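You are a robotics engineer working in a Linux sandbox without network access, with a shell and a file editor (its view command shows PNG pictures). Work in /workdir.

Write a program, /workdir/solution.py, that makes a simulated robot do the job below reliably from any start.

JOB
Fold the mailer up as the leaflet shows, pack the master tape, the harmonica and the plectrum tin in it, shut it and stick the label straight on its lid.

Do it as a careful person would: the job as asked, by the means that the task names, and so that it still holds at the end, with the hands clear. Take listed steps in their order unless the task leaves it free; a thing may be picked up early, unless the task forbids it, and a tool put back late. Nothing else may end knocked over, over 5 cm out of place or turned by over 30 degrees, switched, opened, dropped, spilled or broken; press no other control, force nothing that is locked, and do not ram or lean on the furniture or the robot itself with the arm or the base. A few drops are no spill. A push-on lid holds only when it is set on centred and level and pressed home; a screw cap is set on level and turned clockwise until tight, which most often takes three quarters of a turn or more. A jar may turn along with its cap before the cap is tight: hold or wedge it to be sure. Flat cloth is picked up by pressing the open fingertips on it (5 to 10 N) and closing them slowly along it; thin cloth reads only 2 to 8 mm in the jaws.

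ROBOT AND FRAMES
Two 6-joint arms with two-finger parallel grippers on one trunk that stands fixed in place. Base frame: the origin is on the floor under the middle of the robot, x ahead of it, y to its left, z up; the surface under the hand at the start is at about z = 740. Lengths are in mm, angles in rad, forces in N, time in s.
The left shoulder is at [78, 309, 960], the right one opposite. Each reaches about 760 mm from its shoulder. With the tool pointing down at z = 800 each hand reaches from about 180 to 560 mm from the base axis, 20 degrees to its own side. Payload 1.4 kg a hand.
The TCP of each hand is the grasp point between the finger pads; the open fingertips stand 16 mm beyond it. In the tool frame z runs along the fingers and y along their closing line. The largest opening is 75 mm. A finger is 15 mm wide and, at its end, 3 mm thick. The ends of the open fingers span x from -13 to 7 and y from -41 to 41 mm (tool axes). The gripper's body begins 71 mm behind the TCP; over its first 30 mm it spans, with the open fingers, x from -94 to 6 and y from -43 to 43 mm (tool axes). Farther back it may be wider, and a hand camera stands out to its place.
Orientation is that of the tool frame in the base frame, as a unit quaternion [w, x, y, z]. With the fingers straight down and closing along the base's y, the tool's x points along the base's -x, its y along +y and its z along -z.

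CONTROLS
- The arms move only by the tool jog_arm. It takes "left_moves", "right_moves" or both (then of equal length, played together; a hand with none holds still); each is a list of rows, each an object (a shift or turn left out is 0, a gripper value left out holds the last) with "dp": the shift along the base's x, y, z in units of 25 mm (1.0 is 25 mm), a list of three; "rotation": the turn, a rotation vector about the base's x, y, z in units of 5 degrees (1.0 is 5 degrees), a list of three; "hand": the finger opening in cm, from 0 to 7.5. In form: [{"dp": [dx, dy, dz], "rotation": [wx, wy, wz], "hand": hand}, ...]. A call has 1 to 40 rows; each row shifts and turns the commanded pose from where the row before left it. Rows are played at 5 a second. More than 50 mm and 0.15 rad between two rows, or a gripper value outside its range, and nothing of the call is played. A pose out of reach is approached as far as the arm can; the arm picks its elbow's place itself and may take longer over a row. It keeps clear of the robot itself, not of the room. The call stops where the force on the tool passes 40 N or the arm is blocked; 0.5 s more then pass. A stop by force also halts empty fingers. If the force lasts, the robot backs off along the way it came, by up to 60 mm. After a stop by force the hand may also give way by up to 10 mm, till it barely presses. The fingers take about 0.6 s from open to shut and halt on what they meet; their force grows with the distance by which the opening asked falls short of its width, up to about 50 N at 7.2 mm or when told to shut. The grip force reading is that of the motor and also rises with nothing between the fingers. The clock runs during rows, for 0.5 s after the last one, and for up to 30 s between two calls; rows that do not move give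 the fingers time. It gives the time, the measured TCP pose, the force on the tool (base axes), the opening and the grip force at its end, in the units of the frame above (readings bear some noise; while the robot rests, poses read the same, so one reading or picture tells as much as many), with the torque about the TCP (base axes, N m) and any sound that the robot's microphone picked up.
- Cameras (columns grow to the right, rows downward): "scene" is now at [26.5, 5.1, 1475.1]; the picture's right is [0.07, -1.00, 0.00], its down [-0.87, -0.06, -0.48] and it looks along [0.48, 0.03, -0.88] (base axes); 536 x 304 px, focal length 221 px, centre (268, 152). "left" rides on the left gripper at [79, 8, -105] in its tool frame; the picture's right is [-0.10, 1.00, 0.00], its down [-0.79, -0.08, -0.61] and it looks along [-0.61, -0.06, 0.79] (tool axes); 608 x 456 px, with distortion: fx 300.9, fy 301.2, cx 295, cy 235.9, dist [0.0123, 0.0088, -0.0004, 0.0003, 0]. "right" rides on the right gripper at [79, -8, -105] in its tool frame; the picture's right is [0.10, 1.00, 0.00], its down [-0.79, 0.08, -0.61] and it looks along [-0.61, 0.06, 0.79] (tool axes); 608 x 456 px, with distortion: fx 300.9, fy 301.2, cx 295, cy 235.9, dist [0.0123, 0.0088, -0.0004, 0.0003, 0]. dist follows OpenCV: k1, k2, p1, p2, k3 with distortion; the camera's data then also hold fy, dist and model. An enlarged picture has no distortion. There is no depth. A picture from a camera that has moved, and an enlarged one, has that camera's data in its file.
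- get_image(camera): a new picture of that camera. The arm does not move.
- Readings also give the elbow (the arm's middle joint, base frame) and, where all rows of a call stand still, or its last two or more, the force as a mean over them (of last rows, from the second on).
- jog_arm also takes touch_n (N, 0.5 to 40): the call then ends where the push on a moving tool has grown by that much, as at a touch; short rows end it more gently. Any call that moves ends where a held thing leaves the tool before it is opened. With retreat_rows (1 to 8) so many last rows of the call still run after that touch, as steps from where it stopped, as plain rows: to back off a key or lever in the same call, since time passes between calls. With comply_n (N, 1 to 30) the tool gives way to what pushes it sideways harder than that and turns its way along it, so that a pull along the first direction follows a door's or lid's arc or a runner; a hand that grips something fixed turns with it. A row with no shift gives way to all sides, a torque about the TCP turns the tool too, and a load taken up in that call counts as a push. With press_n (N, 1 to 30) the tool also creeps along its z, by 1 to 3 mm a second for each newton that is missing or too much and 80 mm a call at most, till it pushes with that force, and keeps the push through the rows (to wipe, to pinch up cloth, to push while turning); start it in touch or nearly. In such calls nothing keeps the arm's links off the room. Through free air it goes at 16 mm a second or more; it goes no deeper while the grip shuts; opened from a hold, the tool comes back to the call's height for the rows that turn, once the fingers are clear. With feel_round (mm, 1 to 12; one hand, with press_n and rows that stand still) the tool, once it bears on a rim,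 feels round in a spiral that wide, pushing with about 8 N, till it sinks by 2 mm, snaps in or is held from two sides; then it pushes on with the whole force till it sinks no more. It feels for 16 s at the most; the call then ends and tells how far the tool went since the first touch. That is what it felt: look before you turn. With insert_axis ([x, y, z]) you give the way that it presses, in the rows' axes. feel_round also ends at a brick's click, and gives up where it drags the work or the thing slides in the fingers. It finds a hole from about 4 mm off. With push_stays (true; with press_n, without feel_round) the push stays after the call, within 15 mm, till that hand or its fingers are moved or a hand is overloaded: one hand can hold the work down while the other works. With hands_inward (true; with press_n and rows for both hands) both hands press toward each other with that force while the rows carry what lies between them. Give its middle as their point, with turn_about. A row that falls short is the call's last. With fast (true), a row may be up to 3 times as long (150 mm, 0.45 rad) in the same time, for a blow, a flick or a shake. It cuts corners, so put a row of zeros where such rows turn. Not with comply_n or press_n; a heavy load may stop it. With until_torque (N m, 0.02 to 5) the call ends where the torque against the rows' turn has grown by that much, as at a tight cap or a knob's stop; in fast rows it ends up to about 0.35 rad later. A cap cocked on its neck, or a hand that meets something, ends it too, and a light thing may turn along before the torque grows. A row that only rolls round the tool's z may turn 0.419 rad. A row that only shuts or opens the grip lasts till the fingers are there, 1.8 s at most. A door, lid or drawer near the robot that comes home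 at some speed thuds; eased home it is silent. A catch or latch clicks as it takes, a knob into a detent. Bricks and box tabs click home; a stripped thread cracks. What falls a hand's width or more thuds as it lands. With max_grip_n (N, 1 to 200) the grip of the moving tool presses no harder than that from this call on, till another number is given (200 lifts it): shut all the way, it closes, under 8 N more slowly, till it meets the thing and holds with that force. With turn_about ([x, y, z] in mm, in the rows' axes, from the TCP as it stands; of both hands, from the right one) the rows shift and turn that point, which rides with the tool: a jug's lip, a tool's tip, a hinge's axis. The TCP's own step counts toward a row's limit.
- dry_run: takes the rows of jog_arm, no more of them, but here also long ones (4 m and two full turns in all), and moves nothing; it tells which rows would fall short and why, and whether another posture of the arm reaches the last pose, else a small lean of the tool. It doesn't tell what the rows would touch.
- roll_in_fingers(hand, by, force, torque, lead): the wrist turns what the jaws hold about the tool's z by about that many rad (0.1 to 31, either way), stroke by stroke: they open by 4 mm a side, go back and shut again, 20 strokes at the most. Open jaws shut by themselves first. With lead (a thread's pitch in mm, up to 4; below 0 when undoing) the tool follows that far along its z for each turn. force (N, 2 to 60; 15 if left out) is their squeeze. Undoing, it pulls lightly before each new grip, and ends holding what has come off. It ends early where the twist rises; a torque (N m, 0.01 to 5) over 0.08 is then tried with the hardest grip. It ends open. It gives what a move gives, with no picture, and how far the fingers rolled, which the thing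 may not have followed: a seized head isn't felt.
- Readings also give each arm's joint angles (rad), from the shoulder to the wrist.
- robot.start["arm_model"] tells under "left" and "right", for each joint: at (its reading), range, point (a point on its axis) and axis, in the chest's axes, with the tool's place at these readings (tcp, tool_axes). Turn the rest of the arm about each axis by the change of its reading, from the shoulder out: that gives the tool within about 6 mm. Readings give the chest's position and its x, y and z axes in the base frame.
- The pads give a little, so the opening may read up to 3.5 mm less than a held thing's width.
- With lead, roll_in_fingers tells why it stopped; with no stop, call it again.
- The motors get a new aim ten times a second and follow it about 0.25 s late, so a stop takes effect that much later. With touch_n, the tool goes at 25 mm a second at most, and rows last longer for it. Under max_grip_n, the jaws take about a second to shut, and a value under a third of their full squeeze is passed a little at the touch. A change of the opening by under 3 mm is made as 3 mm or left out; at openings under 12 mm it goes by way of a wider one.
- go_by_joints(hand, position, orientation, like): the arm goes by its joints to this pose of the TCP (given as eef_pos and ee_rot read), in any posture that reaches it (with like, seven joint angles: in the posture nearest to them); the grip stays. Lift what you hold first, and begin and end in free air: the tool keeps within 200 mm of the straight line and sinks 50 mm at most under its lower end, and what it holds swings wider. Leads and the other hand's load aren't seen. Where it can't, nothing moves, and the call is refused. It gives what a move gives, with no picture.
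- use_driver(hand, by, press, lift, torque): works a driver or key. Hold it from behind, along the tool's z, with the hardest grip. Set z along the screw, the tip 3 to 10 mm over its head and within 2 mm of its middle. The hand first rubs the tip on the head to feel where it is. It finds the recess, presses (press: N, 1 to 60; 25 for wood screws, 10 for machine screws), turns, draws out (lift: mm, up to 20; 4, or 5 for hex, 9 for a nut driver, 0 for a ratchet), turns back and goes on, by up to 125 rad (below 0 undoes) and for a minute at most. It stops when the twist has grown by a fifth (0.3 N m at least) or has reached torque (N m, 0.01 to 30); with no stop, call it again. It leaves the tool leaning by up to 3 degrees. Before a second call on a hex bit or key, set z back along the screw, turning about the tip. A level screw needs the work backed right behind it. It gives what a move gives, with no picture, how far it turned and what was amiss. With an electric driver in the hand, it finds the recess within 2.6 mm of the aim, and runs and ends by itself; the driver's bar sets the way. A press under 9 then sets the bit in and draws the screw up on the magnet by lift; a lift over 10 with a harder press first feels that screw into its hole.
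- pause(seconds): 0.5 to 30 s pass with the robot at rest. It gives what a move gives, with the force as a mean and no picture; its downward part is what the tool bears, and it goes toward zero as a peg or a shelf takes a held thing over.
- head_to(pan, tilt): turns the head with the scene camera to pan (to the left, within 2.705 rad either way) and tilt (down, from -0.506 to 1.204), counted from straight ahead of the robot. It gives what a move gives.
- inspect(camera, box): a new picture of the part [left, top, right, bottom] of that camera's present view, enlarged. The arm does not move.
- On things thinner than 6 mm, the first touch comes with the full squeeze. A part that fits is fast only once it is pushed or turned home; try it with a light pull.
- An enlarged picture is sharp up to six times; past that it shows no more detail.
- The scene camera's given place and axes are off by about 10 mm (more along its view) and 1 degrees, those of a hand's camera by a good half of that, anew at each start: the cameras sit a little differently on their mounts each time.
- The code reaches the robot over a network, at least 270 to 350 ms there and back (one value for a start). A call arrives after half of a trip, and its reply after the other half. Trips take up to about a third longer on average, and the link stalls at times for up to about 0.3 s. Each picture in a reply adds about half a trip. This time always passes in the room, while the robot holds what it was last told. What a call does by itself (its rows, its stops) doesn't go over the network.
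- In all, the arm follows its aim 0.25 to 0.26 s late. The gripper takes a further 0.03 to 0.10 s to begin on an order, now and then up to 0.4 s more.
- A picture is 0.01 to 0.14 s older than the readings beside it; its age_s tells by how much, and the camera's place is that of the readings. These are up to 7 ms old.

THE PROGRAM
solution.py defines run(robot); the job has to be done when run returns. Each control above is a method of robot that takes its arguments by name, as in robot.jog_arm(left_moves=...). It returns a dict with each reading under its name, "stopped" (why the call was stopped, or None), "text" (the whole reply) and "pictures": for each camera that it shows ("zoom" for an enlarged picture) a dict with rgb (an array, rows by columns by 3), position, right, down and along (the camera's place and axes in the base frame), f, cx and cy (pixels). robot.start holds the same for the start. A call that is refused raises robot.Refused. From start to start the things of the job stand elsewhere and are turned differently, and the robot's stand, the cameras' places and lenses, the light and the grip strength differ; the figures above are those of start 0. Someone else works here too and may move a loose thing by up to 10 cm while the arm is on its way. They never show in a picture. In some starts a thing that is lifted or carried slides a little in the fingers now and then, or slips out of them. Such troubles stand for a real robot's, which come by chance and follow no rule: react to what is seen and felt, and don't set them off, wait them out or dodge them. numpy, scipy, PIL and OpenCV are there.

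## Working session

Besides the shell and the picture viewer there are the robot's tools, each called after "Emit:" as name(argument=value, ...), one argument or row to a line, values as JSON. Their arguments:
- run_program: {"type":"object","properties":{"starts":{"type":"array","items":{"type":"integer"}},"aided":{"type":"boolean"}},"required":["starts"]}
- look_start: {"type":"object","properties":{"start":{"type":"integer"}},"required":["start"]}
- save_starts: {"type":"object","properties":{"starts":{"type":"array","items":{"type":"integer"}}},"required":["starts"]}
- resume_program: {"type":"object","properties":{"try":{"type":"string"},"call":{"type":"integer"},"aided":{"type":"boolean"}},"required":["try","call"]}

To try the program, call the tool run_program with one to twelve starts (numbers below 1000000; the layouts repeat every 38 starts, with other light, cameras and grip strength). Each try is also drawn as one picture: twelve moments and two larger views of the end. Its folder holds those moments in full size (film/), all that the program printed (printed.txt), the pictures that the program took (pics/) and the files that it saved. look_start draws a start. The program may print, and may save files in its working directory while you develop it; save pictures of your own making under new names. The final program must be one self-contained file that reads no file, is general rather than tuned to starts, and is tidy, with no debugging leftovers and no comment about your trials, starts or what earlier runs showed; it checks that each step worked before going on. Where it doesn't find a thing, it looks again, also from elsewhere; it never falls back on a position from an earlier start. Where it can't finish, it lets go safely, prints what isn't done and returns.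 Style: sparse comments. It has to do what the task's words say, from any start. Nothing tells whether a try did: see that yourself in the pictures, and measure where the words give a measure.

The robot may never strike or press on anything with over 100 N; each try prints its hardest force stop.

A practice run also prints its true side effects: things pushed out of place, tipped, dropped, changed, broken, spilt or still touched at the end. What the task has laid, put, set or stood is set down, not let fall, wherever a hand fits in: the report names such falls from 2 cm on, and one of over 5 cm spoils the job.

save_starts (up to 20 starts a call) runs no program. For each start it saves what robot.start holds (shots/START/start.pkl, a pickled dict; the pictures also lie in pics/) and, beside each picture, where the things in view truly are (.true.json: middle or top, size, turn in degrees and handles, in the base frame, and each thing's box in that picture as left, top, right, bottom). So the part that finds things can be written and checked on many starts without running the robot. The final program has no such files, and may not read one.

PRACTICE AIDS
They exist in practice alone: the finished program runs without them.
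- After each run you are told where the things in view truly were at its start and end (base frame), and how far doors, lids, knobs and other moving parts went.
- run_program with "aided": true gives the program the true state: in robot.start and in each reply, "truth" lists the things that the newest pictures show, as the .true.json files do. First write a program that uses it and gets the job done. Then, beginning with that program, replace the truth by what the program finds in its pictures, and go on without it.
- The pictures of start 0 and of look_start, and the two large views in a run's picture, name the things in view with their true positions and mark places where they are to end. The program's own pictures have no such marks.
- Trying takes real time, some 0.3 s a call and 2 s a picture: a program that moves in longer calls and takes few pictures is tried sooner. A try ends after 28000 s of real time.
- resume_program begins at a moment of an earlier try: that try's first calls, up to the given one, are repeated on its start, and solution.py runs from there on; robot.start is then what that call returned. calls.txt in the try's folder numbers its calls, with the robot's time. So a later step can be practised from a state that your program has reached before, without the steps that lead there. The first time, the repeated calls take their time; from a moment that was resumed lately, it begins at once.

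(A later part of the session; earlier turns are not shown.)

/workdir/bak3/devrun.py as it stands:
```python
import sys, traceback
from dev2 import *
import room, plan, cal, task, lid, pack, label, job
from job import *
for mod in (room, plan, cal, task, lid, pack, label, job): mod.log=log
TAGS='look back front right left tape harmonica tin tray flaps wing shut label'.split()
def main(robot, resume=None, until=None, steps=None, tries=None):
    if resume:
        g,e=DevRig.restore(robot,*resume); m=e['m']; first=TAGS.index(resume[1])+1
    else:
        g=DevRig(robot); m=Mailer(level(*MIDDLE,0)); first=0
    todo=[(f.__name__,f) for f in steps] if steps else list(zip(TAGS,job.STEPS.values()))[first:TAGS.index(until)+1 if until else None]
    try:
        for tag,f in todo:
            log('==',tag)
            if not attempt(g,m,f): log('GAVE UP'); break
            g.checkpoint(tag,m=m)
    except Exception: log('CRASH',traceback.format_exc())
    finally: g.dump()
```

```bash
cd /workdir && cat task.py
```

```text
from cal import *

ROLL = [(22, 52, 40, 50, 1), (45, 48, 74, 50, 1), (70, 37, 74, 52, 1.5), (90, 28, 68, 52, 2), (112, 17, 58, 47, 1), (135, 10, 44, 42, -1), (158, 4, 26, 38, -3), (178, 0, 11, 38, -3)]


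def hold(rig, a, T, force=16):
    rig.move({a: raised(T, 14)}, speed=20)
    rig.move({a: [T, T]}, push={a: [DOWN * 0, DOWN * force]}, speed=6, rest=1)


def let_go(rig, a, *then):
    rig.move({a: [a.aim, raised(a.aim, 8), *then]}, push={a: [DOWN * 2, DOWN * 0]}, speed=20)


def flap_normal(F, angle):
    return F[:3, :3] @ polar(angle + 90, 1)


def over_edge(F, way, reach, y):
    return placed(F, (reach + 10, y, 70), flap_axes(9, -10, 7, way), EDGE * (1, way, 1))


def get_under(rig, a, F, way, reach, y, angle):
    """Press a fingertip against the edge of a flat flap, then twist it: friction lifts the flap and the tip's corner gets under it."""
    tip, inward = EDGE * (1, way, 1), -F[:3, 0]

    def at(x, z, lean, twist=-10, spin=7):
        return placed(F, (x, y, z), flap_axes(lean, twist, spin, way), tip)

    def felt():
        x, _, z = apply(inv(F) @ a.at, tip)
        return np.hypot(x, z), z
    if angle > 10:
        return rig.move({a: at(reach + 5, 25, 42, 25, 2)}, speed=15)
    for lean, low in ((13, -3), (9, -1.5), (16, -3), (11, -5), (5, -3), (13, -1.5)):
        rig.move({a: at(reach + 11, 16, lean)}, speed=20)
        rig.move({a: [at(reach + 9, z, lean) for z in (8, low)]}, push={a: [0 * UP, DOWN]}, speed=5)
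        rig.move({a: at(reach - 3, low, lean)}, push={a: 3 * inward + 1.5 * DOWN}, rest=1)
        r, table = felt()
        if abs(r - reach) < 10 and abs(table) < 7:
            rig.move({a: at(r, table, lean)}, push={a: 5.5 * inward + 1.5 * DOWN}, rest=1)
            r, table = felt()
            steps = [(3, lean, 2, 7), (6.5, lean, 16, 7), (10.5, lean, 30, 5), (13.5, 19, 30, 2), (17.5, 28, 28, 2)]
            rig.move({a: [at(np.sqrt(r * r - z * z), table + z, *turns) for z, *turns in steps]}, push={a: 5.5 * inward}, speed=6, spin=6)
            log('under', r - reach, table, felt()[0] - r, rig.angles())
            if felt()[0] > r - 9:
                return rig.move({a: at(np.sqrt(r * r - 32 * 32), 32, 42, 25, 2)}, push={a: 4.5 * inward}, speed=6, spin=6)
        else:
            log('no edge', r - reach, table)
        rig.move({a: [raised(a.aim, 6), at(reach + 15, 35, lean)]}, push={a: 0 * UP}, speed=15)
    raise Failed('a flap could not be lifted')


def sweep(rig, a, F, way, steps, **options):
    """Push a flap round its crease; a step is (angle, radius, place along the crease, lean, twist, force)."""
    poses = [placed(F, polar(angle, r, y, 2), flap_axes(lean, twist, 0, way)) for angle, r, y, lean, twist, _ in steps]
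    rig.move({a: poses}, push={a: [flap_normal(F, s[0]) * s[5] for s in steps]}, **options)
    log('sweep', steps[-1], rig.angles())


def fold_back_wall(rig, m):
    L, R = rig.arms
    F = crease(m.T, 0, 56.5, 90)
    rest = tip_pose(apply(m.T, (0, -12, 2)), hand_axes(L, 55))
    go(rig, m, L, raised(rest, 70), 0)
    go(rig, m, R, over_edge(F, 1, 245, 5), 0)
    confirm(rig, m)
    hold(rig, L, rest, 18)
    get_under(rig, R, F, 1, 245, 5, m.angles.get('back', 0))
    sweep(rig, R, F, 1, [(14, 234, 5, 58, 22, 0), (24, 228, 5, 68, 20, 0), (36, 220, 5, 70, 15, 1), (50, 212, 5, 72, 15, 1), (63, 200, 5, 72, 15, 1)], speed=16)
    sweep(rig, R, F, 1, [(63, 130, 5, 72, 15, 1), (66, 62, 5, 68, 15, 3), (90, 60, 5, 56, 15, 5), (115, 60, 5, 48, 15, 7), (141, 60, 5, 42, 15, 10)], speed=12, rest=85)
    sweep(rig, R, F, 1, [(115, 60, 5, 48, 15, 3), (90, 60, 5, 56, 15, 0), (60, 70, 5, 62, 15, 0), (40, 140, 5, 55, 15, 0)], speed=15)
    let_go(rig, L, raised(rest, 70))
    m.angles['back'] = 84


def fold_front_wall(rig, m):
    """Rock the blank back by its standing lid to get a finger under the front wall, then fold that."""
    L, R = rig.arms
    F, B = crease(m.T, 0, -56.5, -90), crease(m.T, 0, 56.5, 90)
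    rest = tip_pose(apply(m.T, (35, 13, 2)), hand_axes(R, 3, 24))

    def lid(turned, r=220):
        return placed(B, polar(m.angles['back'] + turned, r, -25, -3), flap_axes(4, 22, 0, 1))

    def edge(r, z, lean=18):
        return placed(F, (r, -28, z), flap_axes(lean, 20, 0, -1))
    go(rig, m, L, edge(84, 50), 0)
    go(rig, m, R, lid(9, 270), 0)
    confirm(rig, m)
    rig.move({R: lid(9), L: edge(84, 9)}, speed=20)
    rig.move({R: lid(-33)}, speed=10, rest=2)
    log('rocked', rig.angles()); rig.zoom(m.points())
    rig.move({L: edge(55, 9, 36)}, speed=10, spin=5)
    rig.move({R: [lid(0), lid(9, 270)]}, speed=12)
    m.angles['back'] -= 14
    go(rig, m, R, pose(m.T[:3, :3] @ (10, -22, 60)) @ rest)
    hold(rig, R, rest, 14)
    log('held', rig.angles())
    sweep(rig, L, F, -1, [(22, 57, -28, 46, 20, 2), (45, 57, -25, 52, 20, 3), (65, 56, -22, 52, 10, 3.5), (90, 56, -22, 53, 0, 4), (115, 56, -22, 54, 0, 6), (141, 56, -22, 55, 0, 10)], speed=10, rest=85)
    sweep(rig, L, F, -1, [(115, 56, -22, 54, 0, 3), (90, 56, -22, 50, 0, 0), (60, 70, -22, 40, 0, 0), (60, 130, -22, 25, 0, 0)], speed=15)
    m.angles['front'] = 82
    stand_by(rig, m, L)
    let_go(rig, R, pose(m.T[:3, :3] @ (20, -5, 95)) @ rest)


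def check_pinch(a, name):
    if not .8 < a.opening < 7:
        raise Failed('the %s hand missed the %s' % (a.hand, name))


def carry(rig, m, path):
    """Slide the mailer along by its front wall."""
    R = rig.right
    F = crease(m.T, 0, -56.5, -90)
    grasp = inv(m.T) @ placed(F, polar(m.angles['front'], 44, 40), flap_axes(3, 26, 0, -1))
    above = pose(-45 * grasp[:3, 2]) @ grasp
    go(rig, m, R, m.T @ above, 40, rest=1)
    confirm(rig, m)
    rig.move({R: m.T @ grasp}, speed=12, rest=1)
    rig.grip(R, 0, 3)
    log('pinch', R.opening, rig.angles())
    check_pinch(R, 'front wall')
    rig.move({R: [B @ grasp for B in path]}, speed=15, spin=5, rest=1)
    m.T = path[-1]
    rig.grip(R, 36, 2)
    rig.move({R: m.T @ above})


def side_frame(m, a):
    """The crease of the side wall on this arm's side; y runs toward the lid on the right, toward the front on the left."""
    return crease(m.T, -83.3 * a.side, 0, 90 + 90 * a.side)


def fold_ear(rig, m, a, end):
    F, way = side_frame(m, a), -a.side
    wall = m.angles['back' if end > 0 else 'front']
    root = 56.5 + 18 / np.tan(np.radians(wall))

    def at(angle, r=37, behind=3):
        x, _, y = polar(angle, r, 0, behind)
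        turns = ((53, 53, 50, 48), (15, 17, 27, 34), (0, -3, -17, -26)) if end > 0 else ((55,) * 4, (11, 18, 18, 5), (0,) * 4)
        lean, twist, spin = (np.interp(angle, (0, 60, 115, 154), v) for v in turns)
        return placed(F, (x - 3.3, (root - y) * end * way, 17), flap_axes(lean, twist, spin, way), (6 if end > 0 else np.interp(angle, (60, 120), (-4, 6)), 0, 16))

    def push(angle, force):
        x, _, y = polar(angle + 90, force)
        return F[:3, :3] @ (x, -y * end * way, 0)
    clear = 16 if end > 0 else 24
    go(rig, m, a, raised(at(0, 85, clear), 25), 0)
    rig.move({a: [at(0, 70, clear), at(0, 39, clear - 6)]}, speed=15)
    steps = [(0, 0), (20, 1), (45, 1.6), (70, 1.8), (95, 2), (120, 2.2), (154, 2.3)]
    rig.move({a: [at(angle) for angle, _ in steps]}, push={a: [push(*s) for s in steps]}, speed=9, rest=20)
    log('ear', rig.angles())
    rig.move({a: [at(120), at(95), at(70), raised(at(30, 80, 0), 15)]}, push={a: [push(120, 1), push(95, 0)]}, speed=15)


def fold_ears(rig, m, a):
    for end, name in ((-1, 'fear'), (1, 'bear')):
        if name + a.hand[0].upper() not in m.angles:
            fold_ear(rig, m, a, end)
            m.angles[name + a.hand[0].upper()] = 82


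def hold_floor(rig, m, a, x=-50, force=20):
    rest = tip_pose(apply(m.T, (x * a.side, -7, 2)), hand_axes(a, 36, 0, 90))
    go(rig, m, a, pose(m.T[:3, :3] @ (-20 * a.side, -5, 60)) @ rest, 0, rest=1)
    confirm(rig, m)
    hold(rig, a, rest, force)


def side_wall(a, *angles):
    return {name + a.hand[0].upper(): angle for name, angle in zip(('outer', 'top', 'inner', 'fear', 'bear'), angles)}


def side_angles(m, a):
    return [m.angles.get(name, 0) for name in side_wall(a, 0, 0, 0)]


def roll_side_wall(rig, m, a):
    """Stand the wall up, then let one finger roll its inner half over while the other backs the outer half."""
    F, way, (outer, top, inner) = side_frame(m, a), -a.side, side_angles(m, a)
    y, m.clicks = -14 * way, rig.clicks
    m.doubts = [side_wall(a, *angles) for angles in ((0, 0, 0), (40, 0, 0), (48, 0, 75), (52, 35, 70), (90, 90, 90))]

    def jaws(angle, lean, opening, r, _):
        ridge = polar(90, 71) + polar(90 + angle / 2, 6.8)
        return placed(F, ridge + polar(90 + angle, r, y, 1.5), flap_axes(lean, 25, 0, way), (1, way * opening / 2, 16))
    steps = ROLL
    if top + inner < 40:
        go(rig, m, a, over_edge(F, way, 145.4, 0), 0)
        get_under(rig, a, F, way, 145.4, 0, outer)
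        sweep(rig, a, F, way, [(28, 134, 0, 58, 24, .5), (48, 128, y, 62, 22, .8), (70, 124, y, 60, 22, 1), (90, 121, y, 54, 25, 1)], speed=14)
    else:
        steps = steps[2:]
        go(rig, m, a, pose(100 * F[:3, 0]) @ jaws(*steps[0]), 74)
    rig.move({a: [jaws(*s) for s in steps]}, grip={a: [s[2] for s in steps]}, push={a: [DOWN * s[4] for s in steps]}, speed=7, spin=4)
    log('rolled', a.opening, rig.angles())
    rig.grip(a, 0, 4, max_grip_n=20)
    log('squeezed', a.opening, rig.angles())
    if a.opening < 5:
        raise Failed('the %s wall is not in the jaws' % a.hand)


def astride(m, a, z, lean=0):
    """The jaws over this arm's side wall, tilted so that the gripper's rail comes down on its top."""
    return placed(side_frame(m, a), (-3.4, -16 * a.side, z), flap_axes(lean, 41, 0, -a.side), (6, 0, 16))


def latch_side_wall(rig, m, a):
    """Squeeze the wall together, then press its top flat and rock the hand until both tabs have clicked."""
    def latched():
        return rig.clicks >= m.clicks + 2
    for _ in range(2):
        rig.grip(a, 25, 2)
        rig.move({a: astride(m, a, 22)}, push={a: 0 * UP}, speed=8, rest=1)
        rig.grip(a, 0, 5, max_grip_n=30)
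        log('again', a.opening, rig.angles())
        rig.grip(a, 0, 2, max_grip_n=3)
        a.contact = RAIL
        rig.move({a: astride(m, a, 14)}, push={a: DOWN * 6}, speed=5)
        for lean in (0, -4, -8, -8) * 9:
            rig.move({a: astride(m, a, 9, lean)}, push={a: DOWN * 18}, speed=5, rest=2)
            log('latch', lean, a.opening, rig.clicks - m.clicks, rig.angles())
            if latched():
                break
        rig.move({a: astride(m, a, 9)}, push={a: DOWN * 12}, grip={a: 0}, rest=3, max_grip_n=200)
        if latched():
            m.angles.update(side_wall(a, 90, 90, 90, 90, 90), front=86, back=86)
            m.doubts = []
            return
    raise Failed('the %s wall did not click home' % a.hand)


def over_wall(m, a):
    return pose(m.T[:3, :3] @ (0, -55, 90)) @ astride(m, a, 14)


def take_wall(rig, m, a):
    go(rig, m, a, over_wall(m, a), 34, rest=1)
    confirm(rig, m)
    rig.move({a: astride(m, a, 14)}, speed=12, rest=1)
    rig.grip(a, 0, 4)
    a.contact = RAIL


def leave_wall(rig, m, a):
    rig.move({a: astride(m, a, 14)}, push={a: 0 * UP}, speed=8)
    a.contact = TIP
    rig.grip(a, 34, 2)
    rig.move({a: over_wall(m, a)}, speed=20)


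def shift_by_wall(rig, m, a, goal):
    if a.contact is not RAIL:
        take_wall(rig, m, a)
    rig.move({a: astride(m, a, 11)}, push={a: 0 * UP})
    m.T = goal
    rig.move({a: astride(m, a, 11)}, speed=12, spin=4)
    rig.move({a: astride(m, a, 9)}, push={a: DOWN * 13}, rest=1)


def straighten_back(rig, m, a, x=-10):
    """Push the back wall upright from behind."""
    F, way = side_frame(m, a), -a.side

    def at(angle, x=x, lean=76, twist=7):
        y, _, z = polar(angle, 48, 0, 1.5)
        return placed(F, (x, (56.5 + y) * way, z), flap_axes(lean, twist, 4, way), (6, 0, 16))
    start = m.angles['back'] - 21
    go(rig, m, a, at(start, 45, 62, 16), 0)
    rig.move({a: [at(start, 15), at(start), at(80), at(96)]}, push={a: [0 * UP, 0 * UP, -1.5 * m.T[:3, 1], -3.8 * m.T[:3, 1]]}, speed=8, rest=8)
    log('straight', rig.angles())
    rig.move({a: [at(85), at(76), at(68)]}, push={a: [-m.T[:3, 1], 0 * UP]}, speed=4)
    rig.move({a: [at(68, 15), at(68, 45, 62, 16)]}, speed=15)
    m.angles['back'] = 83
    log('straight', rig.angles())


def straighten_front(rig, m, a):
    F, y = crease(m.T, 0, -56.5, -90), -58 * a.side
    start = m.angles['front'] - 22
    go(rig, m, a, placed(F, polar(start, 90, y), flap_axes(30, 15, 0, a.side)), 0)
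    sweep(rig, a, F, a.side, [(start, 55, y, 30, 15, 0), (94, 55, y, 26, 15, 2.5)], speed=8, rest=12)
    sweep(rig, a, F, a.side, [(65, 55, y, 30, 15, 0), (65, 90, y, 30, 15, 0)], speed=10)
    m.angles['front'] = 83
```

```bash
cd /workdir && cat job.py devrun.py solution.py dev.py
```

```text
from label import *
from contextlib import suppress
from functools import partial

HEAD_POSES = ((0, 1.), (.4, .9), (-.4, .9))


def find(rig, m, thing, z, near=None):
    """Look for a thing outside the mailer: near a place, over the whole table with the head turned this way and that, then from the hands."""
    for eye in (None,) * (near is not None) + HEAD_POSES + tuple(rig.arms):
        if eye in rig.arms:
            go(rig, m, eye, viewing_pose((430, 260 * eye.side, TABLE), 330, hand_axes(eye, -10, -20)), 0, rest=1)
            view = masked(rig.look(eye.hand), m)
            near, reach = search(view, thing, z, (430, 260 * eye.side), 300)[0][:3, 3], 30
        else:
            near, reach = (search(masked(rig.turn_head(*eye), m), thing, z, MIDDLE, 550)[0][:3, 3], 30) if eye else (near, 140)
            size = reach + max(thing.size) / 2
            view = masked(rig.zoom((*near[:2], z) + block((-size, size), (-size, size), (0,)), 4), m)
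        if eye in HEAD_POSES[1:]:
            rig.turn_head(*HEAD_POSES[0])
        T, found = spot(view, thing, z, near, reach)
        log('find', [rig.truth.get(thing.name, {}).get(k) for k in ('centre', 'yaw')])
        if found:
            return T
    raise Failed('the %s was not found' % thing.name)


def find_blank(rig, m):
    for head in HEAD_POSES:
        m.T = level(*MIDDLE, 0)
        if seek(rig.turn_head(*head), m, 350, 180) > .4 and calibrate_head(rig, m):
            return rig.turn_head(*HEAD_POSES[0])
    raise Failed('the mailer was not found')


def look_round(rig, m):
    rig.swing({a: park_pose(a) for a in rig.arms}, grip={a: 75 for a in rig.arms}, rest=2)
    survey(rig, find_blank(rig, m))
    log('table', rig.table[1] + MIDDLE, rig.table[2] + MIDDLE, 'leaflet', rig.things['leaflet'][:, 0].min(initial=9e3))
    note_tray(rig, find(rig, m, TRAY, TABLE + 8))
    note_label(rig, find(rig, m, LABEL, TABLE + 75))
    for a in rig.arms:
        sight_fingers(rig, a)
        for _ in range(3):
            if calibrate_arm(rig, m, a) & (locate(rig, m, hands=()) < 6):
                break
        else:
            raise Failed('the %s hand could not see the blank well enough' % a.hand)


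def find_tray(rig, m):
    go(rig, m, rig.right, park_pose(rig.right), 75, rest=1)
    note_tray(rig, find(rig, m, TRAY, TABLE + 8, rig.tray[:3, 3]))


def roomy_place(rig, m, options, *steps):
    """Where the mailer should stand for these steps; if it is cramped there or on the way, the tray is first pulled aside."""
    goal, room = place_for(rig, m, options, *steps)
    tray = cKDTree(rig.things['tray'])
    passing = min(tray.query(Mailer(T, m.angles).cloud())[0].min() for T in slide_path(rig, m, goal))
    log('passing', passing)
    if min(room, passing + 4) > 14 or rig.tray_home is not None:
        return goal, room
    if rig.right.contact is RAIL:
        leave_wall(rig, m, rig.right)
    find_tray(rig, m)
    plan, room = plan_tray(rig, m, tray_shifts(rig, range(-90, 61, 30), range(-130, -69, 20), (0, -130)))
    log('aside', (plan[1] - rig.tray)[:2, 3], room)
    pull_tray(rig, m, *plan)
    find_tray(rig, m)
    return place_for(rig, m, options, *steps)


def bring(rig, m, mover, options, *steps):
    """Move the mailer until there is room round it for these steps."""
    goal, best = roomy_place(rig, m, options, *steps)
    for _ in range(12):
        shift, turn = gap(m.T, goal)
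        if shift < 50 and turn < 9 and (shift < 8 and turn < 3 or place_for(rig, m, [(0, m.T)], *steps)[1] > min(best, 22) - 5):
            return
        mover(rig, m, goal)
    raise Failed('the mailer could not be slid into place')


def check_folds(rig, m, *names):
    """Stand back and see whether these panels stay folded."""
    stand_by(rig, m)
    free = {'back': 8 * ('front' in names), 'lid': 8, **dict.fromkeys(names, 15)}
    locate(rig, m, {n: s for n, s in free.items() if s}, rivals=[{n: 0} for n in names])
    if min(m.angles[n] for n in names) < 45:
        raise Failed('a panel did not stay folded')


def back_wall(rig, m):
    if m.angles.get('back', 0) < 10:
        bring(rig, m, slide_blank, places(408, 71, 179), fold_back_wall)
    fold_back_wall(rig, m)
    check_folds(rig, m, 'back')


def front_wall(rig, m):
    bring(rig, m, slide_by_floor, places(408, 31, 179), fold_front_wall)
    fold_front_wall(rig, m)
    check_folds(rig, m, 'front')


def right_work(rig, m):
    L, R = rig.arms
    hold_floor(rig, m, L)
    fold_ears(rig, m, R)
    if side_angles(m, R)[0] < 20:
        straighten_back(rig, m, R)
        straighten_front(rig, m, R)
    roll_side_wall(rig, m, R)
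    latch_side_wall(rig, m, R)
    let_go(rig, L, pose(m.T[:3, :3] @ (-20, -5, 60)) @ L.aim)
    stand_by(rig, m, L)


def right_wall(rig, m):
    def turn_round(rig, m, goal):
        go(rig, m, rig.left, park_pose(rig.left))
        carry(rig, m, slide_path(rig, m, goal))
        stand_by(rig, m)
        locate(rig, m, dict(back=8, lid=5, front=5), (12, 12, 6))
    if side_angles(m, rig.right)[0] < 75:
        bring(rig, m, turn_round, places(430, -3, -91), right_work)
        right_work(rig, m)


def left_work(rig, m):
    L = rig.left
    fold_ears(rig, m, L)
    roll_side_wall(rig, m, L)
    latch_side_wall(rig, m, L)
    leave_wall(rig, m, L)


def left_wall(rig, m):
    L, R = rig.arms
    if side_angles(m, L)[0] < 75:
        shift_by_wall(rig, m, R, roomy_place(rig, m, places(420, -75, -92), left_work)[0])
        locate(rig, m, hands=())
        left_work(rig, m)
        stand_by(rig, m, L)
    m.angles.update(front=88, back=88)
    things = np.vstack([obstacles(rig), tray_solid(rig.tray if rig.tray_home is None else rig.tray_home)])
    shift_by_wall(rig, m, R, place_for(rig, m, places(433, -93, -92), fold_right_flaps, fold_left_wing, shut_mailer, things=things)[0])
    leave_wall(rig, m, R)
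    stand_by(rig, m, R)
    locate(rig, m, dict(lid=8))


def pack_thing(thing, rig, m):
    find_tray(rig, m)
    shows = shows_inside(rig, m, thing)
    if shows < rig.empty.setdefault(thing.name, shows) + .2:
        pick(rig, m, thing, find(rig, m, thing, LYING, rig.tray[:3, 3]))
        put_in(rig, m, thing)
        go(rig, m, rig.right, park_pose(rig.right), 75, rest=1)
        locate(rig, m, hands=('left',))
        if shows_inside(rig, m, thing) < shows + .08:
            raise Failed('the %s does not show in the mailer' % thing.name)
    m.contents.append(thing)


def return_tray(rig, m):
    for _ in range(3):
        if rig.tray_home is None:
            return
        find_tray(rig, m)
        home = rig.tray_home @ level(0, 0, 180 * (rig.tray_home[:3, 0] @ rig.tray[:3, 0] < 0), 0)
        if np.all(np.array(gap(home, rig.tray)) < (20, 10)):
            return stand_by(rig, m)
        pull_tray(rig, m, *plan_tray(rig, m, [(0, home)])[0])
    raise Failed('the tray is not back in its place')


def fold_right_flaps(rig, m):
    L, R = rig.arms
    pinch_lid(rig, m)
    if m.angles.get('tuck', 0) < 45:
        fold_tuck(rig, m)
    if m.angles.get('wingR', 0) < 45:
        fold_wing(rig, m, R, 0)
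    release(rig, L, 45, 95)


def fold_left_wing(rig, m):
    L, R = rig.arms
    pinch_front(rig, m, R)
    fold_wing(rig, m, L, 13)
    release(rig, R, 36, 55)


def right_flaps(rig, m):
    stand_by(rig, m)
    locate(rig, m, dict(lid=8))
    fold_right_flaps(rig, m)
    check_folds(rig, m, 'tuck', 'wingR')


def left_flap(rig, m):
    fold_left_wing(rig, m)
    check_folds(rig, m, 'wingL')


def shut_mailer(rig, m):
    R = rig.right
    hold_wall_top(rig, m, R)
    shut_lid(rig, m)
    let_go(rig, R, raised(R.aim, 50))


def shut(rig, m):
    shut_mailer(rig, m)
    stand_by(rig, m)
    locate(rig, m, dict(lid=8), rivals=[dict(lid=72, tuck=103), dict(tuck=62), dict(lid=50, tuck=62), dict(lid=15, tuck=62)])
    if min(m.angles['lid'], m.angles['tuck']) < 80:
        raise Failed('the lid did not stay shut')


def stick_label(rig, m):
    L, R = rig.arms
    if label_on_lid(rig, m) is None:
        go(rig, m, L, park_pose(L), rest=1)
        note_label(rig, find(rig, m, LABEL, TABLE + 75, rig.label[:3, 3]))
        grasp, up, down = plan_label(rig, m)
        take_label(rig, m, grasp, up)
        locate(rig, m, hands=('right',))
        lay_label(rig, m, grasp, down)
    press_label(rig, m)
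    stand_by(rig, m)
    locate(rig, m)
    T = label_on_lid(rig, m)
    if T is None or abs(wrap(yaw_of(T), 180)) > 5:
        raise Failed('the label is not straight on the lid')


STEPS = {'look round': look_round, 'fold the back wall up': back_wall, 'fold the front wall up': front_wall,
         'make the right wall': right_wall, 'make the left wall': left_wall,
         **{'pack the ' + thing.name: partial(pack_thing, thing) for thing in (TAPE, HARMONICA, TIN)}, 'put the tray back': return_tray,
         'fold the tuck flap and the right wing': right_flaps, 'fold the left wing': left_flap, 'shut the lid': shut,
         'stick the label on': stick_label}


def get_clear(rig, m):
    """Put back what a hand carries, let go of the mailer and draw the hands away."""
    arms = sorted(rig.arms, key=lambda a: -a.at[2, 3])
    for a in arms:
        with suppress(Failed):
            if len(a.load) and (a is rig.left or a.opening > 10):
                go(rig, m, a, raised(a.source, 45))
                rig.move({a: a.source}, speed=8, rest=1)
        opening = min(a.opening + 25, 75) if len(a.load) or a.opening > .8 else 0
        a.load, a.contact = a.load[:0], TIP
        with suppress(Failed):
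            rig.move({a: a.at}, push={a: 0 * UP}, grip={a: opening}, rest=3, max_grip_n=200)
    for a in arms:
        with suppress(Failed):
            if cKDTree(np.vstack([m.cloud(), obstacles(rig)])).query(apply(a.at, hand_points(round(a.opening))))[0].min() < 30:
                rig.move({a: raised(backed(a.aim, 55), 25)}, speed=12)
        with suppress(Failed):
            stand_by(rig, m, a)


def attempt(rig, m, step):
    for again in range(5):
        try:
            if again and step is not look_round:
                locate(rig, m, {name: 10 for doubt in m.doubts for name in doubt}, (15, 15, 6), rivals=m.doubts)
                m.doubts = []
            step(rig, m)
            return True
        except Failed as trouble:
            print('Trouble:', trouble)
            log('FAILED', trouble, [f'{x.name}:{x.lineno}' for x in __import__('traceback').extract_tb(trouble.__traceback__)[1:]], rig.angles())
            get_clear(rig, m)
    return False


def run(robot):
    rig, m, left = Rig(robot), Mailer(level(*MIDDLE, 0)), list(STEPS)
    while left and attempt(rig, m, STEPS[left[0]]):
        left.pop(0)
    if 'put the tray back' in left[1:] and attempt(rig, m, return_tray):
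        left.remove('put the tray back')
    print('Not done: ' + ', '.join(left) if left else 'The mailer is folded, packed, shut and labelled.')
import sys, traceback
from dev2 import *
import see, room, plan, cal, task, lid, pack, label, job
from job import *
for mod in (see, room, plan, cal, task, lid, pack, label, job): mod.log=log
TAGS='look back front right left tape harmonica tin tray flaps wing shut label'.split()
def main(robot, resume=None, until=None, steps=None, tries=None):
    if resume:
        g,e=DevRig.restore(robot,*resume); m=e['m']; first=TAGS.index(resume[1])+1
    else:
        g=DevRig(robot); m=Mailer(level(*MIDDLE,0)); first=0
    todo=[(f.__name__,f) for f in steps] if steps else list(zip(TAGS,job.STEPS.values()))[first:TAGS.index(until)+1 if until else None]
    try:
        for tag,f in todo:
            log('==',tag)
            if not attempt(g,m,f): log('GAVE UP'); break
            g.checkpoint(tag,m=m)
    except Exception: log('CRASH',traceback.format_exc())
    finally: g.dump()
def which(robot, cands):
    """pick the (run, tag, ...) whose checkpoint matches robot.start"""
    def miss(c):
        d,_=pickle.load(open(rundir(c[0])+f'/cp_{c[1]}.pkl','rb'))
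        return sum(np.abs(np.subtract(d['reply'][k],robot.start[k])).sum() for k in ('time','left_eef_pos','right_eef_pos'))
    return min(cands,key=miss)
import sys; sys.path.insert(0,'/workdir')
from devrun import *
def run(robot):
    r,tag,until=which(robot,[('076_start9','right','left'),('076_start14','front','left')])
    main(robot,resume=(r,tag),until=until)
import pickle, time, os
from kin import *
np.set_printoptions(precision=1, suppress=True, linewidth=200)
HANDS = ('left', 'right')

def log(*a):
    with open('log.txt', 'a') as f: print(*a, file=f)

def meas(r, h):
    w = r[h + '_ee_rot']
    return pose(r[h + '_eef_pos'], Rot.from_quat([*w[1:], w[0]]).as_matrix())

def between(A, B, t):
    return pose(A[:3, 3] + t * (B[:3, 3] - A[:3, 3]), turn(t * rotvec(B[:3, :3] @ A[:3, :3].T)) @ A[:3, :3])

class Bot:
    def __init__(self, robot):
        self.robot = robot; self.r = robot.start; self.rec = []
        self.cmd = {h: meas(self.r, h) for h in HANDS}
        self.truth = {t['name']: t for t in self.r.get('truth', [])}
    def at(self, h): return meas(self.r, h)
    def q(self, h): return np.delete(self.r[h + '_joint angles'], 2)
    def force(self, h): return np.array(self.r.get(h + '_mean force', self.r[h + '_wrist_force']))
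    def note(self, kind, r, **k):
        self.rec.append(dict(kind=kind, r={a: b for a, b in r.items() if a != 'pictures'}, state={a: b for a, b in self.r.items() if a != 'pictures'}, cmd={h: self.cmd[h].copy() for h in HANDS}, **k))
        for t in r.get('truth', []): self.truth[t['name']] = t
    def save(self): pickle.dump(self.rec, open('rec.pkl', 'wb'))
    def go(self, left=None, right=None, v=30, w=7, gl=None, gr=None, wait=0, **k):
        paths = {h: ([p] if isinstance(p, np.ndarray) else list(p)) for h, p in (('left', left), ('right', right)) if p is not None}
        grip = {'left': gl, 'right': gr}
        for h in HANDS:
            if grip[h] is not None and h not in paths: paths[h] = [self.cmd[h]]
        n = max(len(p) for p in paths.values())
        rows = {h: [] for h in paths}
        for i in range(n):
            goal = {h: p[min(i, len(p) - 1)] for h, p in paths.items()}
            m = max(1, *[int(np.ceil(max(np.linalg.norm(goal[h][:3, 3] - self.cmd[h][:3, 3]) / v, np.degrees(np.linalg.norm(rotvec(goal[h][:3, :3] @ self.cmd[h][:3, :3].T))) / w) - 1e-6)) for h in paths])
            for h in paths:
                A, B = self.cmd[h], goal[h]
                row = dict(dp=((B[:3, 3] - A[:3, 3]) / m / 25).tolist(), rotation=(np.degrees(rotvec(B[:3, :3] @ A[:3, :3].T)) / m / 5).tolist())
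                if grip[h] is not None: row['hand'] = grip[h] / 10
                rows[h] += [row] * m
                self.cmd[h] = B.copy()
        for h in rows: rows[h] += [{}] * wait
        total = len(next(iter(rows.values())))
        for a in range(0, total, 40):
            self.r = self.robot.jog_arm(**{h + '_moves': rows[h][a:a + 40] for h in rows}, **k)
            self.note('go', self.r)
            if self.r['stopped']:
                log('STOPPED', self.r['stopped'])
                for h in rows: self.cmd[h] = self.at(h)
                break
        return self.r
    def show(self, h, tag=''):
        A, C = self.at(h), self.cmd[h]
        log(f"{tag} t={self.r['time']} {h} at {A[:3,3]} err {A[:3,3]-C[:3,3]} rot {np.degrees(rotvec(A[:3,:3]@C[:3,:3].T))} dq {np.degrees(self.q(h)-ik(h,C)[0])} F {self.force(h)} open {self.r[h+'_opening']} gf {self.r[h+'_grip_force']}")
    def pic(self, cam, box=None, tag=''):
        r = self.robot.get_image(camera=cam) if box is None else self.robot.inspect(camera=cam, box=[float(b) for b in box])
        p = next(iter(r['pictures'].values()))
        self.note('pic', r, pic=p, cam=cam, tag=tag)
        return p
    def angles(self):
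        return {n[7:]: t['now'] for n, t in self.truth.items() if 'now' in t}

def look_pose(target, dist, z, x):
    """Tool pose whose camera looks at target from dist."""
    R = tool_axes(z, x)
    return pose(np.array(target) - R @ (np.array([79, 0, -105]) + dist * np.array([-.61, 0, .79])), R)
```

```bash
cd /workdir && cat rig.py plan.py
```

```text
import re
from arm import *
from scipy.optimize import least_squares
from scipy.spatial import cKDTree

DOWN = np.array([0, 0, -1.])
UP = -DOWN
BODY = np.array([155, 850.])
BULK = np.array([(84, 0, -119, 28), (-41, 0, -54, 80.)])
LEVER = np.array([450, 450, 380, 250, 200, 100.])


class Failed(Exception):
    pass


def log(*a):
    pass


def body_room(T):
    """How far a hand is from where the robot would stop it for its own body."""
    return ((apply(T, BULK[:, :3])[:, ::2] - BODY).max(1) - BULK[:, 3]).min()


class Rig:
    """Motion and pictures, in a frame in which the table top is level at z = TABLE."""

    def __init__(self, robot):
        self.robot, self.reply = robot, robot.start
        self.left, self.right = self.arms = [Arm(h, robot.start) for h in HANDS]
        self.head = View(robot.start['pictures']['scene'])
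        self.head_fix, self.woods, self.things, self.empty = np.eye(4), {}, {}, {}
        self.clicks, self.tray_home = 0, None

    def call(self, name, **arguments):
        try:
            reply = getattr(self.robot, name)(**arguments)
        except self.robot.Refused as refusal:
            raise Failed(refusal)
        self.clicks += str(reply.get('heard')).count('click')
        return reply

    def move(self, goals, speed=30, spin=7, grip=None, push=None, rest=0, **options):
        """Lead the arms through lists of true poses, openings and fingertip forces; speed and spin are mm and degrees a row."""
        grip, push = grip or {}, push or {}
        goals = {a: [g] if isinstance(g, np.ndarray) else list(g) for a, g in goals.items()}
        for a in (*grip, *push):
            goals.setdefault(a, [a.aim])
        forces = {a: np.reshape(push.get(a, a.push), (-1, 3)).astype(float) for a in goals}
        paths, pushes, marks = {a: [] for a in goals}, {a: [] for a in goals}, [0]
        for i in range(max(map(len, goals.values()))):
            legs = {a: (g[min(i, len(g) - 1)], forces[a][min(i, len(forces[a]) - 1)]) for a, g in goals.items()}
            n = int(np.ceil(max(max(*np.array(gap(a.aim, T)) / (speed, spin), np.linalg.norm(F - a.push) / 4, .5)
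                                for a, (T, F) in legs.items()) - 1e-6))
            for a, (T, F) in legs.items():
                paths[a] += [between(a.aim, T, (k + 1) / n) for k in range(n)]
                pushes[a] += [a.push + (F - a.push) * (k + 1) / n for k in range(n)]
                a.aim, a.push = T, F
            marks.append(marks[-1] + n)
        openings = {a: np.interp(range(marks[-1] + 1), marks, [a.grip, *g]) if np.ndim(g) else [g] for a, g in grip.items()}
        for a in grip:
            a.grip = openings[a][-1]
        return self.play({a: a.rows(paths[a], pushes[a]) for a in goals}, openings, max(rest, any(map(np.ndim, grip.values()))), **options)

    def play(self, plans, openings, rest=0, **options):
        """Send commanded poses and openings to the robot. After a harmless halt the rest is sent anew."""
        count, shortfall = max(map(len, plans.values())), 0
        steps = [{a: (p[min(i, count - 1)], openings[a][i] if i < len(openings.get(a, ())) else None) for a, p in plans.items()}
                 for i in range(count + rest)]
        while steps:
            rows, marks = {a: [] for a in steps[0]}, []
            for i, step in enumerate(steps):
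                n = int(max(max(np.array(gap(a.command, T)) / (49, 8.5)) for a, (T, _) in step.items())) + 1
                if len(marks) + n > 40:
                    break
                for a in rows:
                    T, width = step.get(a, (a.command, None))
                    row = {'dp': ((T[:3, 3] - a.command[:3, 3]) / 25 / n).round(5).tolist(),
                           'rotation': (np.degrees(rotvec(T[:3, :3] @ a.command[:3, :3].T)) / 5 / n).round(5).tolist()}
                    rows[a] += [row if width is None else dict(row, hand=float(np.clip(width, 0, 75)) / 10)] * n
                    a.command = T
                marks += [(i, [a.command for a in self.arms])] * n
            self.reply = self.call('jog_arm', **{a.hand + '_moves': r for a, r in rows.items()}, **options)
            stopped = self.reply['stopped']
            short = re.findall(r'(left|right) hand out of reach.*row (\d+):.*short by ([\d.]+) mm', self.reply['text'])
            shortfall += sum(float(mm) + 3 for *_, mm in short)
            ends = [int(row) for row in re.findall(r'in row (\d+)', stopped or '') + [row for _, row, _ in short]]
            last, commands = marks[min([len(marks), *ends]) - 1]
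            fault = shortfall > 25 or stopped and ('held thing left' not in stopped or any(len(a.load) for a in self.arms))
            for a, T in zip(self.arms, commands):
                a.command = read_pose(self.reply, a.hand) if stopped else T
                a.lost |= bool(stopped or short)
                a.read(self.reply)
            if fault:
                for a in self.arms:
                    a.aim, a.way, a.push = a.at, np.zeros(6), np.zeros(3)
                raise Failed(stopped or 'a hand could not get to its aim')
            steps = steps[last + (not stopped):]
            if stopped:
                steps[0] = {**{a: (T, None) for a, T in zip(self.arms, commands)}, **steps[0]}

    def resync(self, a):
        """In free air: give the arm an absolute aim, so that its commanded pose is known again."""
        T = read_pose(self.reply, a.hand)
        x, y, z, w = Rot.from_matrix(T[:3, :3]).as_quat()
        self.reply = self.call('go_by_joints', hand=a.hand, position=T[:3, 3].tolist(), orientation=[w, x, y, z],
                               like=list(self.reply[a.hand + '_joint angles']))
        a.command, a.lost = T, False
        a.read(self.reply)

    def swing(self, goals, **options):
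        """Go straight in joint space."""
        paths = {}
        for a, T in goals.items():
            q0, q1 = ik(a.hand, a.aim)[0], ik(a.hand, T)[0]
            paths[a] = [chain(a.hand, q0 + (q1 - q0) * t)[2] for t in np.linspace(0, 1, 5)[1:]]
        return self.move(paths, **{'speed': 45, 'spin': 8, **options})

    def travel(self, a, goal, obstacles, opening=None, **options):
        """Go through free air, round the obstacles and the other arm."""
        if a.lost:
            self.resync(a)
        other = self.arms[a is self.left]
        tree = cKDTree(np.vstack([obstacles, arm_points(other.hand, ik(other.hand, other.aim)[0], other.opening)]))
        width = max(a.opening, opening or 0)
        stops = [ik(a.hand, T)[0] for T in (a.aim, goal)]

        def room(q):
            T = chain(a.hand, q)[2]
            p = np.vstack([arm_points(a.hand, q, width), apply(T, a.load)])
            return min(tree.query(p, distance_upper_bound=40)[0].min(), p[:, 2].min() - TABLE, (p[:, ::2] - BODY).max(1).min(), body_room(T) + 12)

        def span(p, q):
            return np.linalg.norm((p - q) * LEVER)
        ends = [(q, room(q)) for q in stops]

        def roomy(q, wanted):
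            return room(q) > min(wanted, *(r - 4 + span(q, end) / 8 for end, r in ends))

        @lru_cache(None)
        def clear(i, j, wanted):
            way = np.linspace(stops[i], stops[j], int(span(stops[i], stops[j]) / 20) + 2)[1:-1]
            return all(roomy(q, wanted) for q in np.roll(way, len(way) // 2, 0))
        dice = np.random.default_rng(0)
        for wanted in (35, 35, 35, 24, 24, 14, 14, 6):
            routes = sorted(((0, i, j, 1) for i in range(len(stops)) for j in range(len(stops))),
                            key=lambda r: sum(span(stops[i], stops[j]) for i, j in zip(r, r[1:])))
            route = next((r for r in routes if all(clear(*sorted(r[k:k + 2]), wanted) for k in (0, 2, 1))), None)
            if route:
                break
            for _ in range(50):
                q = stops[0] + (stops[1] - stops[0]) * np.clip(dice.uniform(-.3, 1.3), 0, 1) + dice.normal(size=6) * dice.uniform(20, 130) / LEVER.clip(250)
                if min((q - Q_LOW).min(), (Q_HIGH - q).min(), q[2] - .4) > .09 and roomy(q, wanted + 3):
                    stops.append(q)
        else:
            raise Failed('the %s arm found no free way' % a.hand)
        way = [q for i, j in zip(route, route[1:]) if i != j for q in np.linspace(stops[i], stops[j], int(span(stops[i], stops[j]) / 80) + 2)[1:]]
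        log('travel', a.hand, route, wanted, len(stops), round(sum(span(stops[i], stops[j]) for i, j in zip(route, route[1:]))), [round(min(r, 99)) for _, r in ends])
        return self.move({a: [chain(a.hand, q)[2] for q in way]}, grip=None if opening is None else {a: opening}, **{'speed': 42, 'spin': 8, **options})

    def grip(self, a, opening, rest=3, **options):
        a.grip = opening
        self.play({a: [a.command]}, {a: [opening]}, rest, **options)

    def lead(self, a, steps, most=4., stray=22, **options):
        """Go through (pose, expected force) steps, and learn from each miss what force the work really takes."""
        extra = np.zeros(3)
        for T, push in steps:
            for _ in range(3):
                self.move({a: T}, push={a: push + extra}, rest=1, **options)
                miss = apply(T, TIP) - apply(a.at, TIP)
                log('lead', miss, extra, self.angles())
                if np.linalg.norm(miss) > stray:
                    raise Failed('the %s hand was held off its way' % a.hand)
                extra = extra + .6 * np.linalg.solve(a.compliance(a.q) + np.eye(3), miss)
                extra *= most / max(np.linalg.norm(extra), most)
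                if np.linalg.norm(miss) < 6:
                    break

    def look(self, camera, box=None):
        if box is None:
            reply = self.call('get_image', camera=camera)
        else:
            reply = self.call('inspect', camera=camera, box=[float(b) for b in box])
        view = View(next(iter(reply['pictures'].values())))
        if camera == 'scene':
            view.T = view.T @ self.head_fix
        else:
            a = self.arms[HANDS.index(camera)]
            view.T = a.at @ a.lens()
        hidden = np.zeros(view.size[::-1], np.uint8)
        parts = [block((100, 168), (-350, 350), (TABLE, 855))] * (camera == 'scene')
        for a in self.arms:
            hand = [apply(a.at, p) for p in hand_parts(a.opening)]
            parts += hand[:-3] if a.hand == camera else hand + a.links()
        for p in parts:
            if apply(inv(view.T), p)[:, 2].min() > 5:
                cv2.fillConvexPoly(hidden, cv2.convexHull(view.project(p).clip(-5e3, 5e3).astype(np.int32)), 1)
        view.hidden = cv2.dilate(hidden, np.ones((9, 9), np.uint8))
        if camera not in self.woods:
            self.woods[camera] = view.wood_tint(grid((360, -450), (760, 450), 8, TABLE))
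        view.wood = self.woods[camera]
        return view

    def turn_head(self, pan, tilt):
        self.call('head_to', pan=pan, tilt=tilt)
        self.head = self.look('scene')
        return self.head

    def zoom(self, points, margin=10):
        """An enlarged picture from the head that holds these points."""
        uv = self.head.project(np.array(points))
        lo, hi = uv.min(0) - margin, uv.max(0) + margin
        return self.look('scene', [*np.maximum(lo, 0), *np.minimum(hi, self.head.size)])


def grid(lo, hi, step, z):
    X, Y = np.meshgrid(np.arange(lo[0], hi[0], step), np.arange(lo[1], hi[1], step))
    return np.stack([X, Y, np.full(X.shape, z)], -1)


def level(x, y, yaw, z=TABLE):
    return pose((x, y, z), rz(np.radians(yaw)))


def yaw_of(T):
    return np.degrees(np.arctan2(T[1, 0], T[0, 0]))


def wrap(angle, period=360):
    return (angle + period / 2) % period - period / 2


def park_pose(a):
    return pose((250, 420 * a.side, 1000), tool_axes(DOWN, (-1, 0, 0)))
from room import *
from copy import copy
from itertools import product

ROOM = 25
PRESS_SPOTS = np.array([(x, y, 2) for x, y in both_sides([(190, 0), (135, 0), (85, -85), (85, 85), (80, 185), (30, 255), (35, -85), (35, 160), (50, 0)])])


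def hand_axes(a, out=0, near=0, spin=0):
    """Fingers down, camera toward the robot; then spun, leaned toward the robot and leaned to the arm's own side."""
    out, near, spin = np.radians([out * a.side, near, spin * a.side])
    return rx(-out) @ ry(-near) @ rz(-spin) @ tool_axes(DOWN, (-1, 0, 0))


def tip_pose(point, R, tip=TIP):
    return pose(np.array(point, float) - R @ tip, R)


def raised(T, by):
    return pose(UP * by) @ T


def backed(T, by):
    return T @ pose((0, 0, -by))


def go(rig, m, a, T, opening=None, **options):
    rig.travel(a, T, np.vstack([m.cloud(), obstacles(rig)]), opening, **options)


def stand_by(rig, m, *arms):
    for a in arms or rig.arms:
        go(rig, m, a, tip_pose((290, 260 * a.side, TABLE + 200), hand_axes(a, 46, 22, 60)), rest=1)


def room_at(tree, a, T, opening=0, push=0 * UP, margin=0):
    """The least room in mm that a hand has: to things, to the robot's body and, at 3 mm a degree, to the joints' limits."""
    q, play = a.joints_for(T)
    u, hand = q + a.yielding(q, push), hand_points(round(opening))
    return min(3 * np.degrees(min(play, (u - Q_LOW).min(), (Q_HIGH - u).min())),
               body_room(chain(a.hand, u)[2]) + 5, tree.query(apply(T, hand), distance_upper_bound=ROOM + margin)[0].min() - margin)


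class Cramped(Exception):
    pass


class Phantom(Arm):
    at = property(lambda self: self.aim)


class Rehearsal:
    """Stands in for the rig: moves nothing, and keeps the least room that a piece of work leaves."""

    def __init__(self, rig, m, tree, needed):
        vars(self).update(vars(rig), things=dict(rig.things), m=m, tree=tree, needed=needed, room=ROOM, heard=0)
        self.left, self.right = self.arms = [copy(a) for a in rig.arms]
        for a in self.arms:
            a.__class__ = Phantom

    @property
    def clicks(self):
        self.heard += 2
        return self.heard

    def angles(self): return ''
    def zoom(self, *a, **k): pass
    look = show = watch = zoom

    def note(self, room):
        self.room = min(self.room, room)
        if self.room <= self.needed:
            raise Cramped

    def move(self, goals, grip=None, push=None, **_):
        for a, opening in (grip or {}).items():
            self.grip(a, np.max(opening))
        for a, poses in goals.items():
            poses, pushes = np.reshape(poses, (-1, 4, 4)), np.reshape((push or {}).get(a, a.push), (-1, 3))
            for i, T in enumerate(poses):
                a.aim, a.push = T, pushes[min(i, len(pushes) - 1)]
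                self.note(room_at(self.tree, a, T, a.opening, a.push))

    def travel(self, a, goal, _, opening=None, **__):
        self.move({a: goal}, {a: a.opening if opening is None else opening}, {a: 0 * UP})

    def lead(self, a, steps, **_):
        self.move({a: [T for T, _ in steps]}, push={a: [F for _, F in steps]})

    def grip(self, a, opening, *_, **__):
        a.opening = max(opening, 5)


def choose(rig, m, work, options, things=None):
    """Rehearse the work for (cost, arguments) options; returns the arguments that leave most room for their cost, and that room."""
    tree, best = cKDTree(obstacles(rig) if things is None else things), (-np.inf, None, None)
    for cost, arguments in sorted(options, key=lambda o: o[0]):
        if ROOM - cost <= best[0]:
            break
        trial = Rehearsal(rig, Mailer(m.T, m.angles), tree, best[0] + cost)
        try:
            work(trial, trial.m, *arguments)
            best = (trial.room - cost, arguments, trial.room)
        except Cramped:
            pass
    return best[1:]


def places(x, y, yaw):
    return [(np.linalg.norm((dx, dy / 2, 4 * turn)) / 8, level(x + dx, y + dy, yaw + turn))
            for dx, dy, turn in product(range(-45, 46, 15), range(-160, 161, 20), (-10, -5, 0, 5, 10))]


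def place_for(rig, m, options, *steps, things=None):
    """Where the mailer should stand for these steps, and the room that it leaves there."""
    def work(rig, m, T):
        m.T = T
        rig.note(on_table(rig, T[:3, 3]) - 40)
        rig.note(rig.tree.query(m.cloud()[::2], distance_upper_bound=ROOM)[0].min() + 5)
        for step in steps:
            step(rig, m)
    (T,), room = choose(rig, m, work, [(cost, (T,)) for cost, T in options], things)
    log('place', len(options), T[:2, 3], yaw_of(T), 'room', room)
    return T, room


def slide_path(rig, m, goal):
    """Poses that lead the mailer to the goal, turning it about its middle, clear of the things round it."""
    shape = apply(inv(m.T), m.cloud())[::3]
    middle, tree = shape.mean(0) * (1, 1, 0), cKDTree(obstacles(rig, 'walls'))
    ends, paths = [apply(T, middle)[:2] for T in (m.T, goal)], []
    least = wrap(yaw_of(goal) - yaw_of(m.T))
    for turn in (least, least - 360 * np.sign(least))[:1 + (abs(least) > 100)]:
        yaws = yaw_of(m.T) + np.linspace(0, turn, int(max(abs(turn) / 9, gap(goal, m.T)[0] / 30)) + 3)

        def poses(x):
            return [level(*p, yaw) @ pose(-middle) for p, yaw in zip([*x.reshape(-1, 2), ends[1]], yaws[1:])]

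        def costs(x):
            near = [np.maximum(25 - tree.query(apply(T, shape), distance_upper_bound=25)[0], 0) for T in poses(x)]
            return np.r_[np.diff([ends[0], *x.reshape(-1, 2), ends[1]], axis=0).ravel(), np.linalg.norm(near, 4, axis=1)]
        result = least_squares(costs, np.linspace(*ends, len(yaws))[1:-1].ravel(), diff_step=3e-3, max_nfev=8)
        paths.append((result.cost + 20 * abs(turn), poses(result.x)))
    return min(paths, key=lambda p: p[0])[1]


def pressing(a, p):
    """The shut fingers lean so that the edge of one pad lies on the card."""
    x, y = p[0] - 60, p[1] * a.side - 300
    heading = np.clip(np.degrees(np.arctan2(y, x)) - np.interp(np.hypot(x, y), (200, 500), (90, 0)), -90, 15)
    return tip_pose(p, rot(UP, (heading + 90) * a.side) @ hand_axes(a, 42))


def press_spots(rig, m, path):
    """How far along the path two fingertips can lead the flat blank in one go, and their poses on the way."""
    tree = cKDTree(obstacles(rig))
    tracks = np.array([apply(T, PRESS_SPOTS) for T in (m.T, *path[:6])])

    pushes = np.stack([drag_forces(track) for track in tracks.swapaxes(0, 1)], 1)

    def room(a, p, push):
        T = pressing(a, p)
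        strain = np.linalg.norm(a.compliance(ik(a.hand, T)[0], 0 * TIP) @ (11 * DOWN))
        return min(room_at(tree, a, T, 0, push), room_at(tree, a, T, 0, 11 * DOWN), on_table(rig, p) - 10, 15 - (strain - STRAIN) / 4)
    fits = [np.minimum.accumulate([[room(a, *spot) for spot in zip(*stage)] for stage in zip(tracks, pushes)]) for a in rig.arms]
    apart = np.minimum.accumulate(tracks[:, :, None, 1] - tracks[:, None, :, 1])
    worth = np.minimum(np.minimum(fits[0][:, :, None], fits[1][:, None]), 15) * 20 + np.linalg.norm(PRESS_SPOTS[:, None] - PRESS_SPOTS, axis=2)
    worth = (worth + apart.clip(None, 250) / 3 + 40 * np.arange(len(worth))[:, None, None])[1:]
    for n, i, j in zip(*np.unravel_index(np.argsort(-worth, None), worth.shape)):
        if apart[n + 1, i, j] > 40 and all(hand_gap(rig, *map(pressing, rig.arms, track[[i, j]])) > 45 for track in tracks[:n + 2]):
            log('spots', n + 1, len(path), PRESS_SPOTS[i], PRESS_SPOTS[j], fits[0][n + 1, i], fits[1][n + 1, j], apart[n + 1, i, j])
            return path[n], {a: [pressing(a, p) for p in tracks[:n + 2, k]] for a, k in zip(rig.arms, (i, j))}
    raise Failed('the hands found no room on the blank')


def hand_gap(rig, *poses):
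    left, right = (arm_points(a.hand, ik(a.hand, T)[0], 0) for a, T in zip(rig.arms, poses))
    return cKDTree(left).query(right, distance_upper_bound=60)[0].min()


def drag_forces(track):
    return np.array([11 * (DOWN + .5 * unit(d + 1e-6)) for d in np.gradient(track, axis=0)])


def drag(rig, poses):
    """Press the fingertips on the card and slide it over the table."""
    rig.move({a: raised(p[0], 14) for a, p in poses.items()}, speed=20)
    rig.move({a: [p[0]] * 2 for a, p in poses.items()}, push={a: [DOWN * 0, DOWN * 11] for a in poses}, speed=6, rest=1)
    rig.move(poses, push={a: drag_forces([apply(T, TIP) for T in p]) for a, p in poses.items()}, speed=11, rest=2)
    rig.move({a: [raised(p[-1], z) for z in (0, 6, 70)] for a, p in poses.items()}, push={a: [DOWN * 2, DOWN * 0] for a in poses}, speed=20)
```

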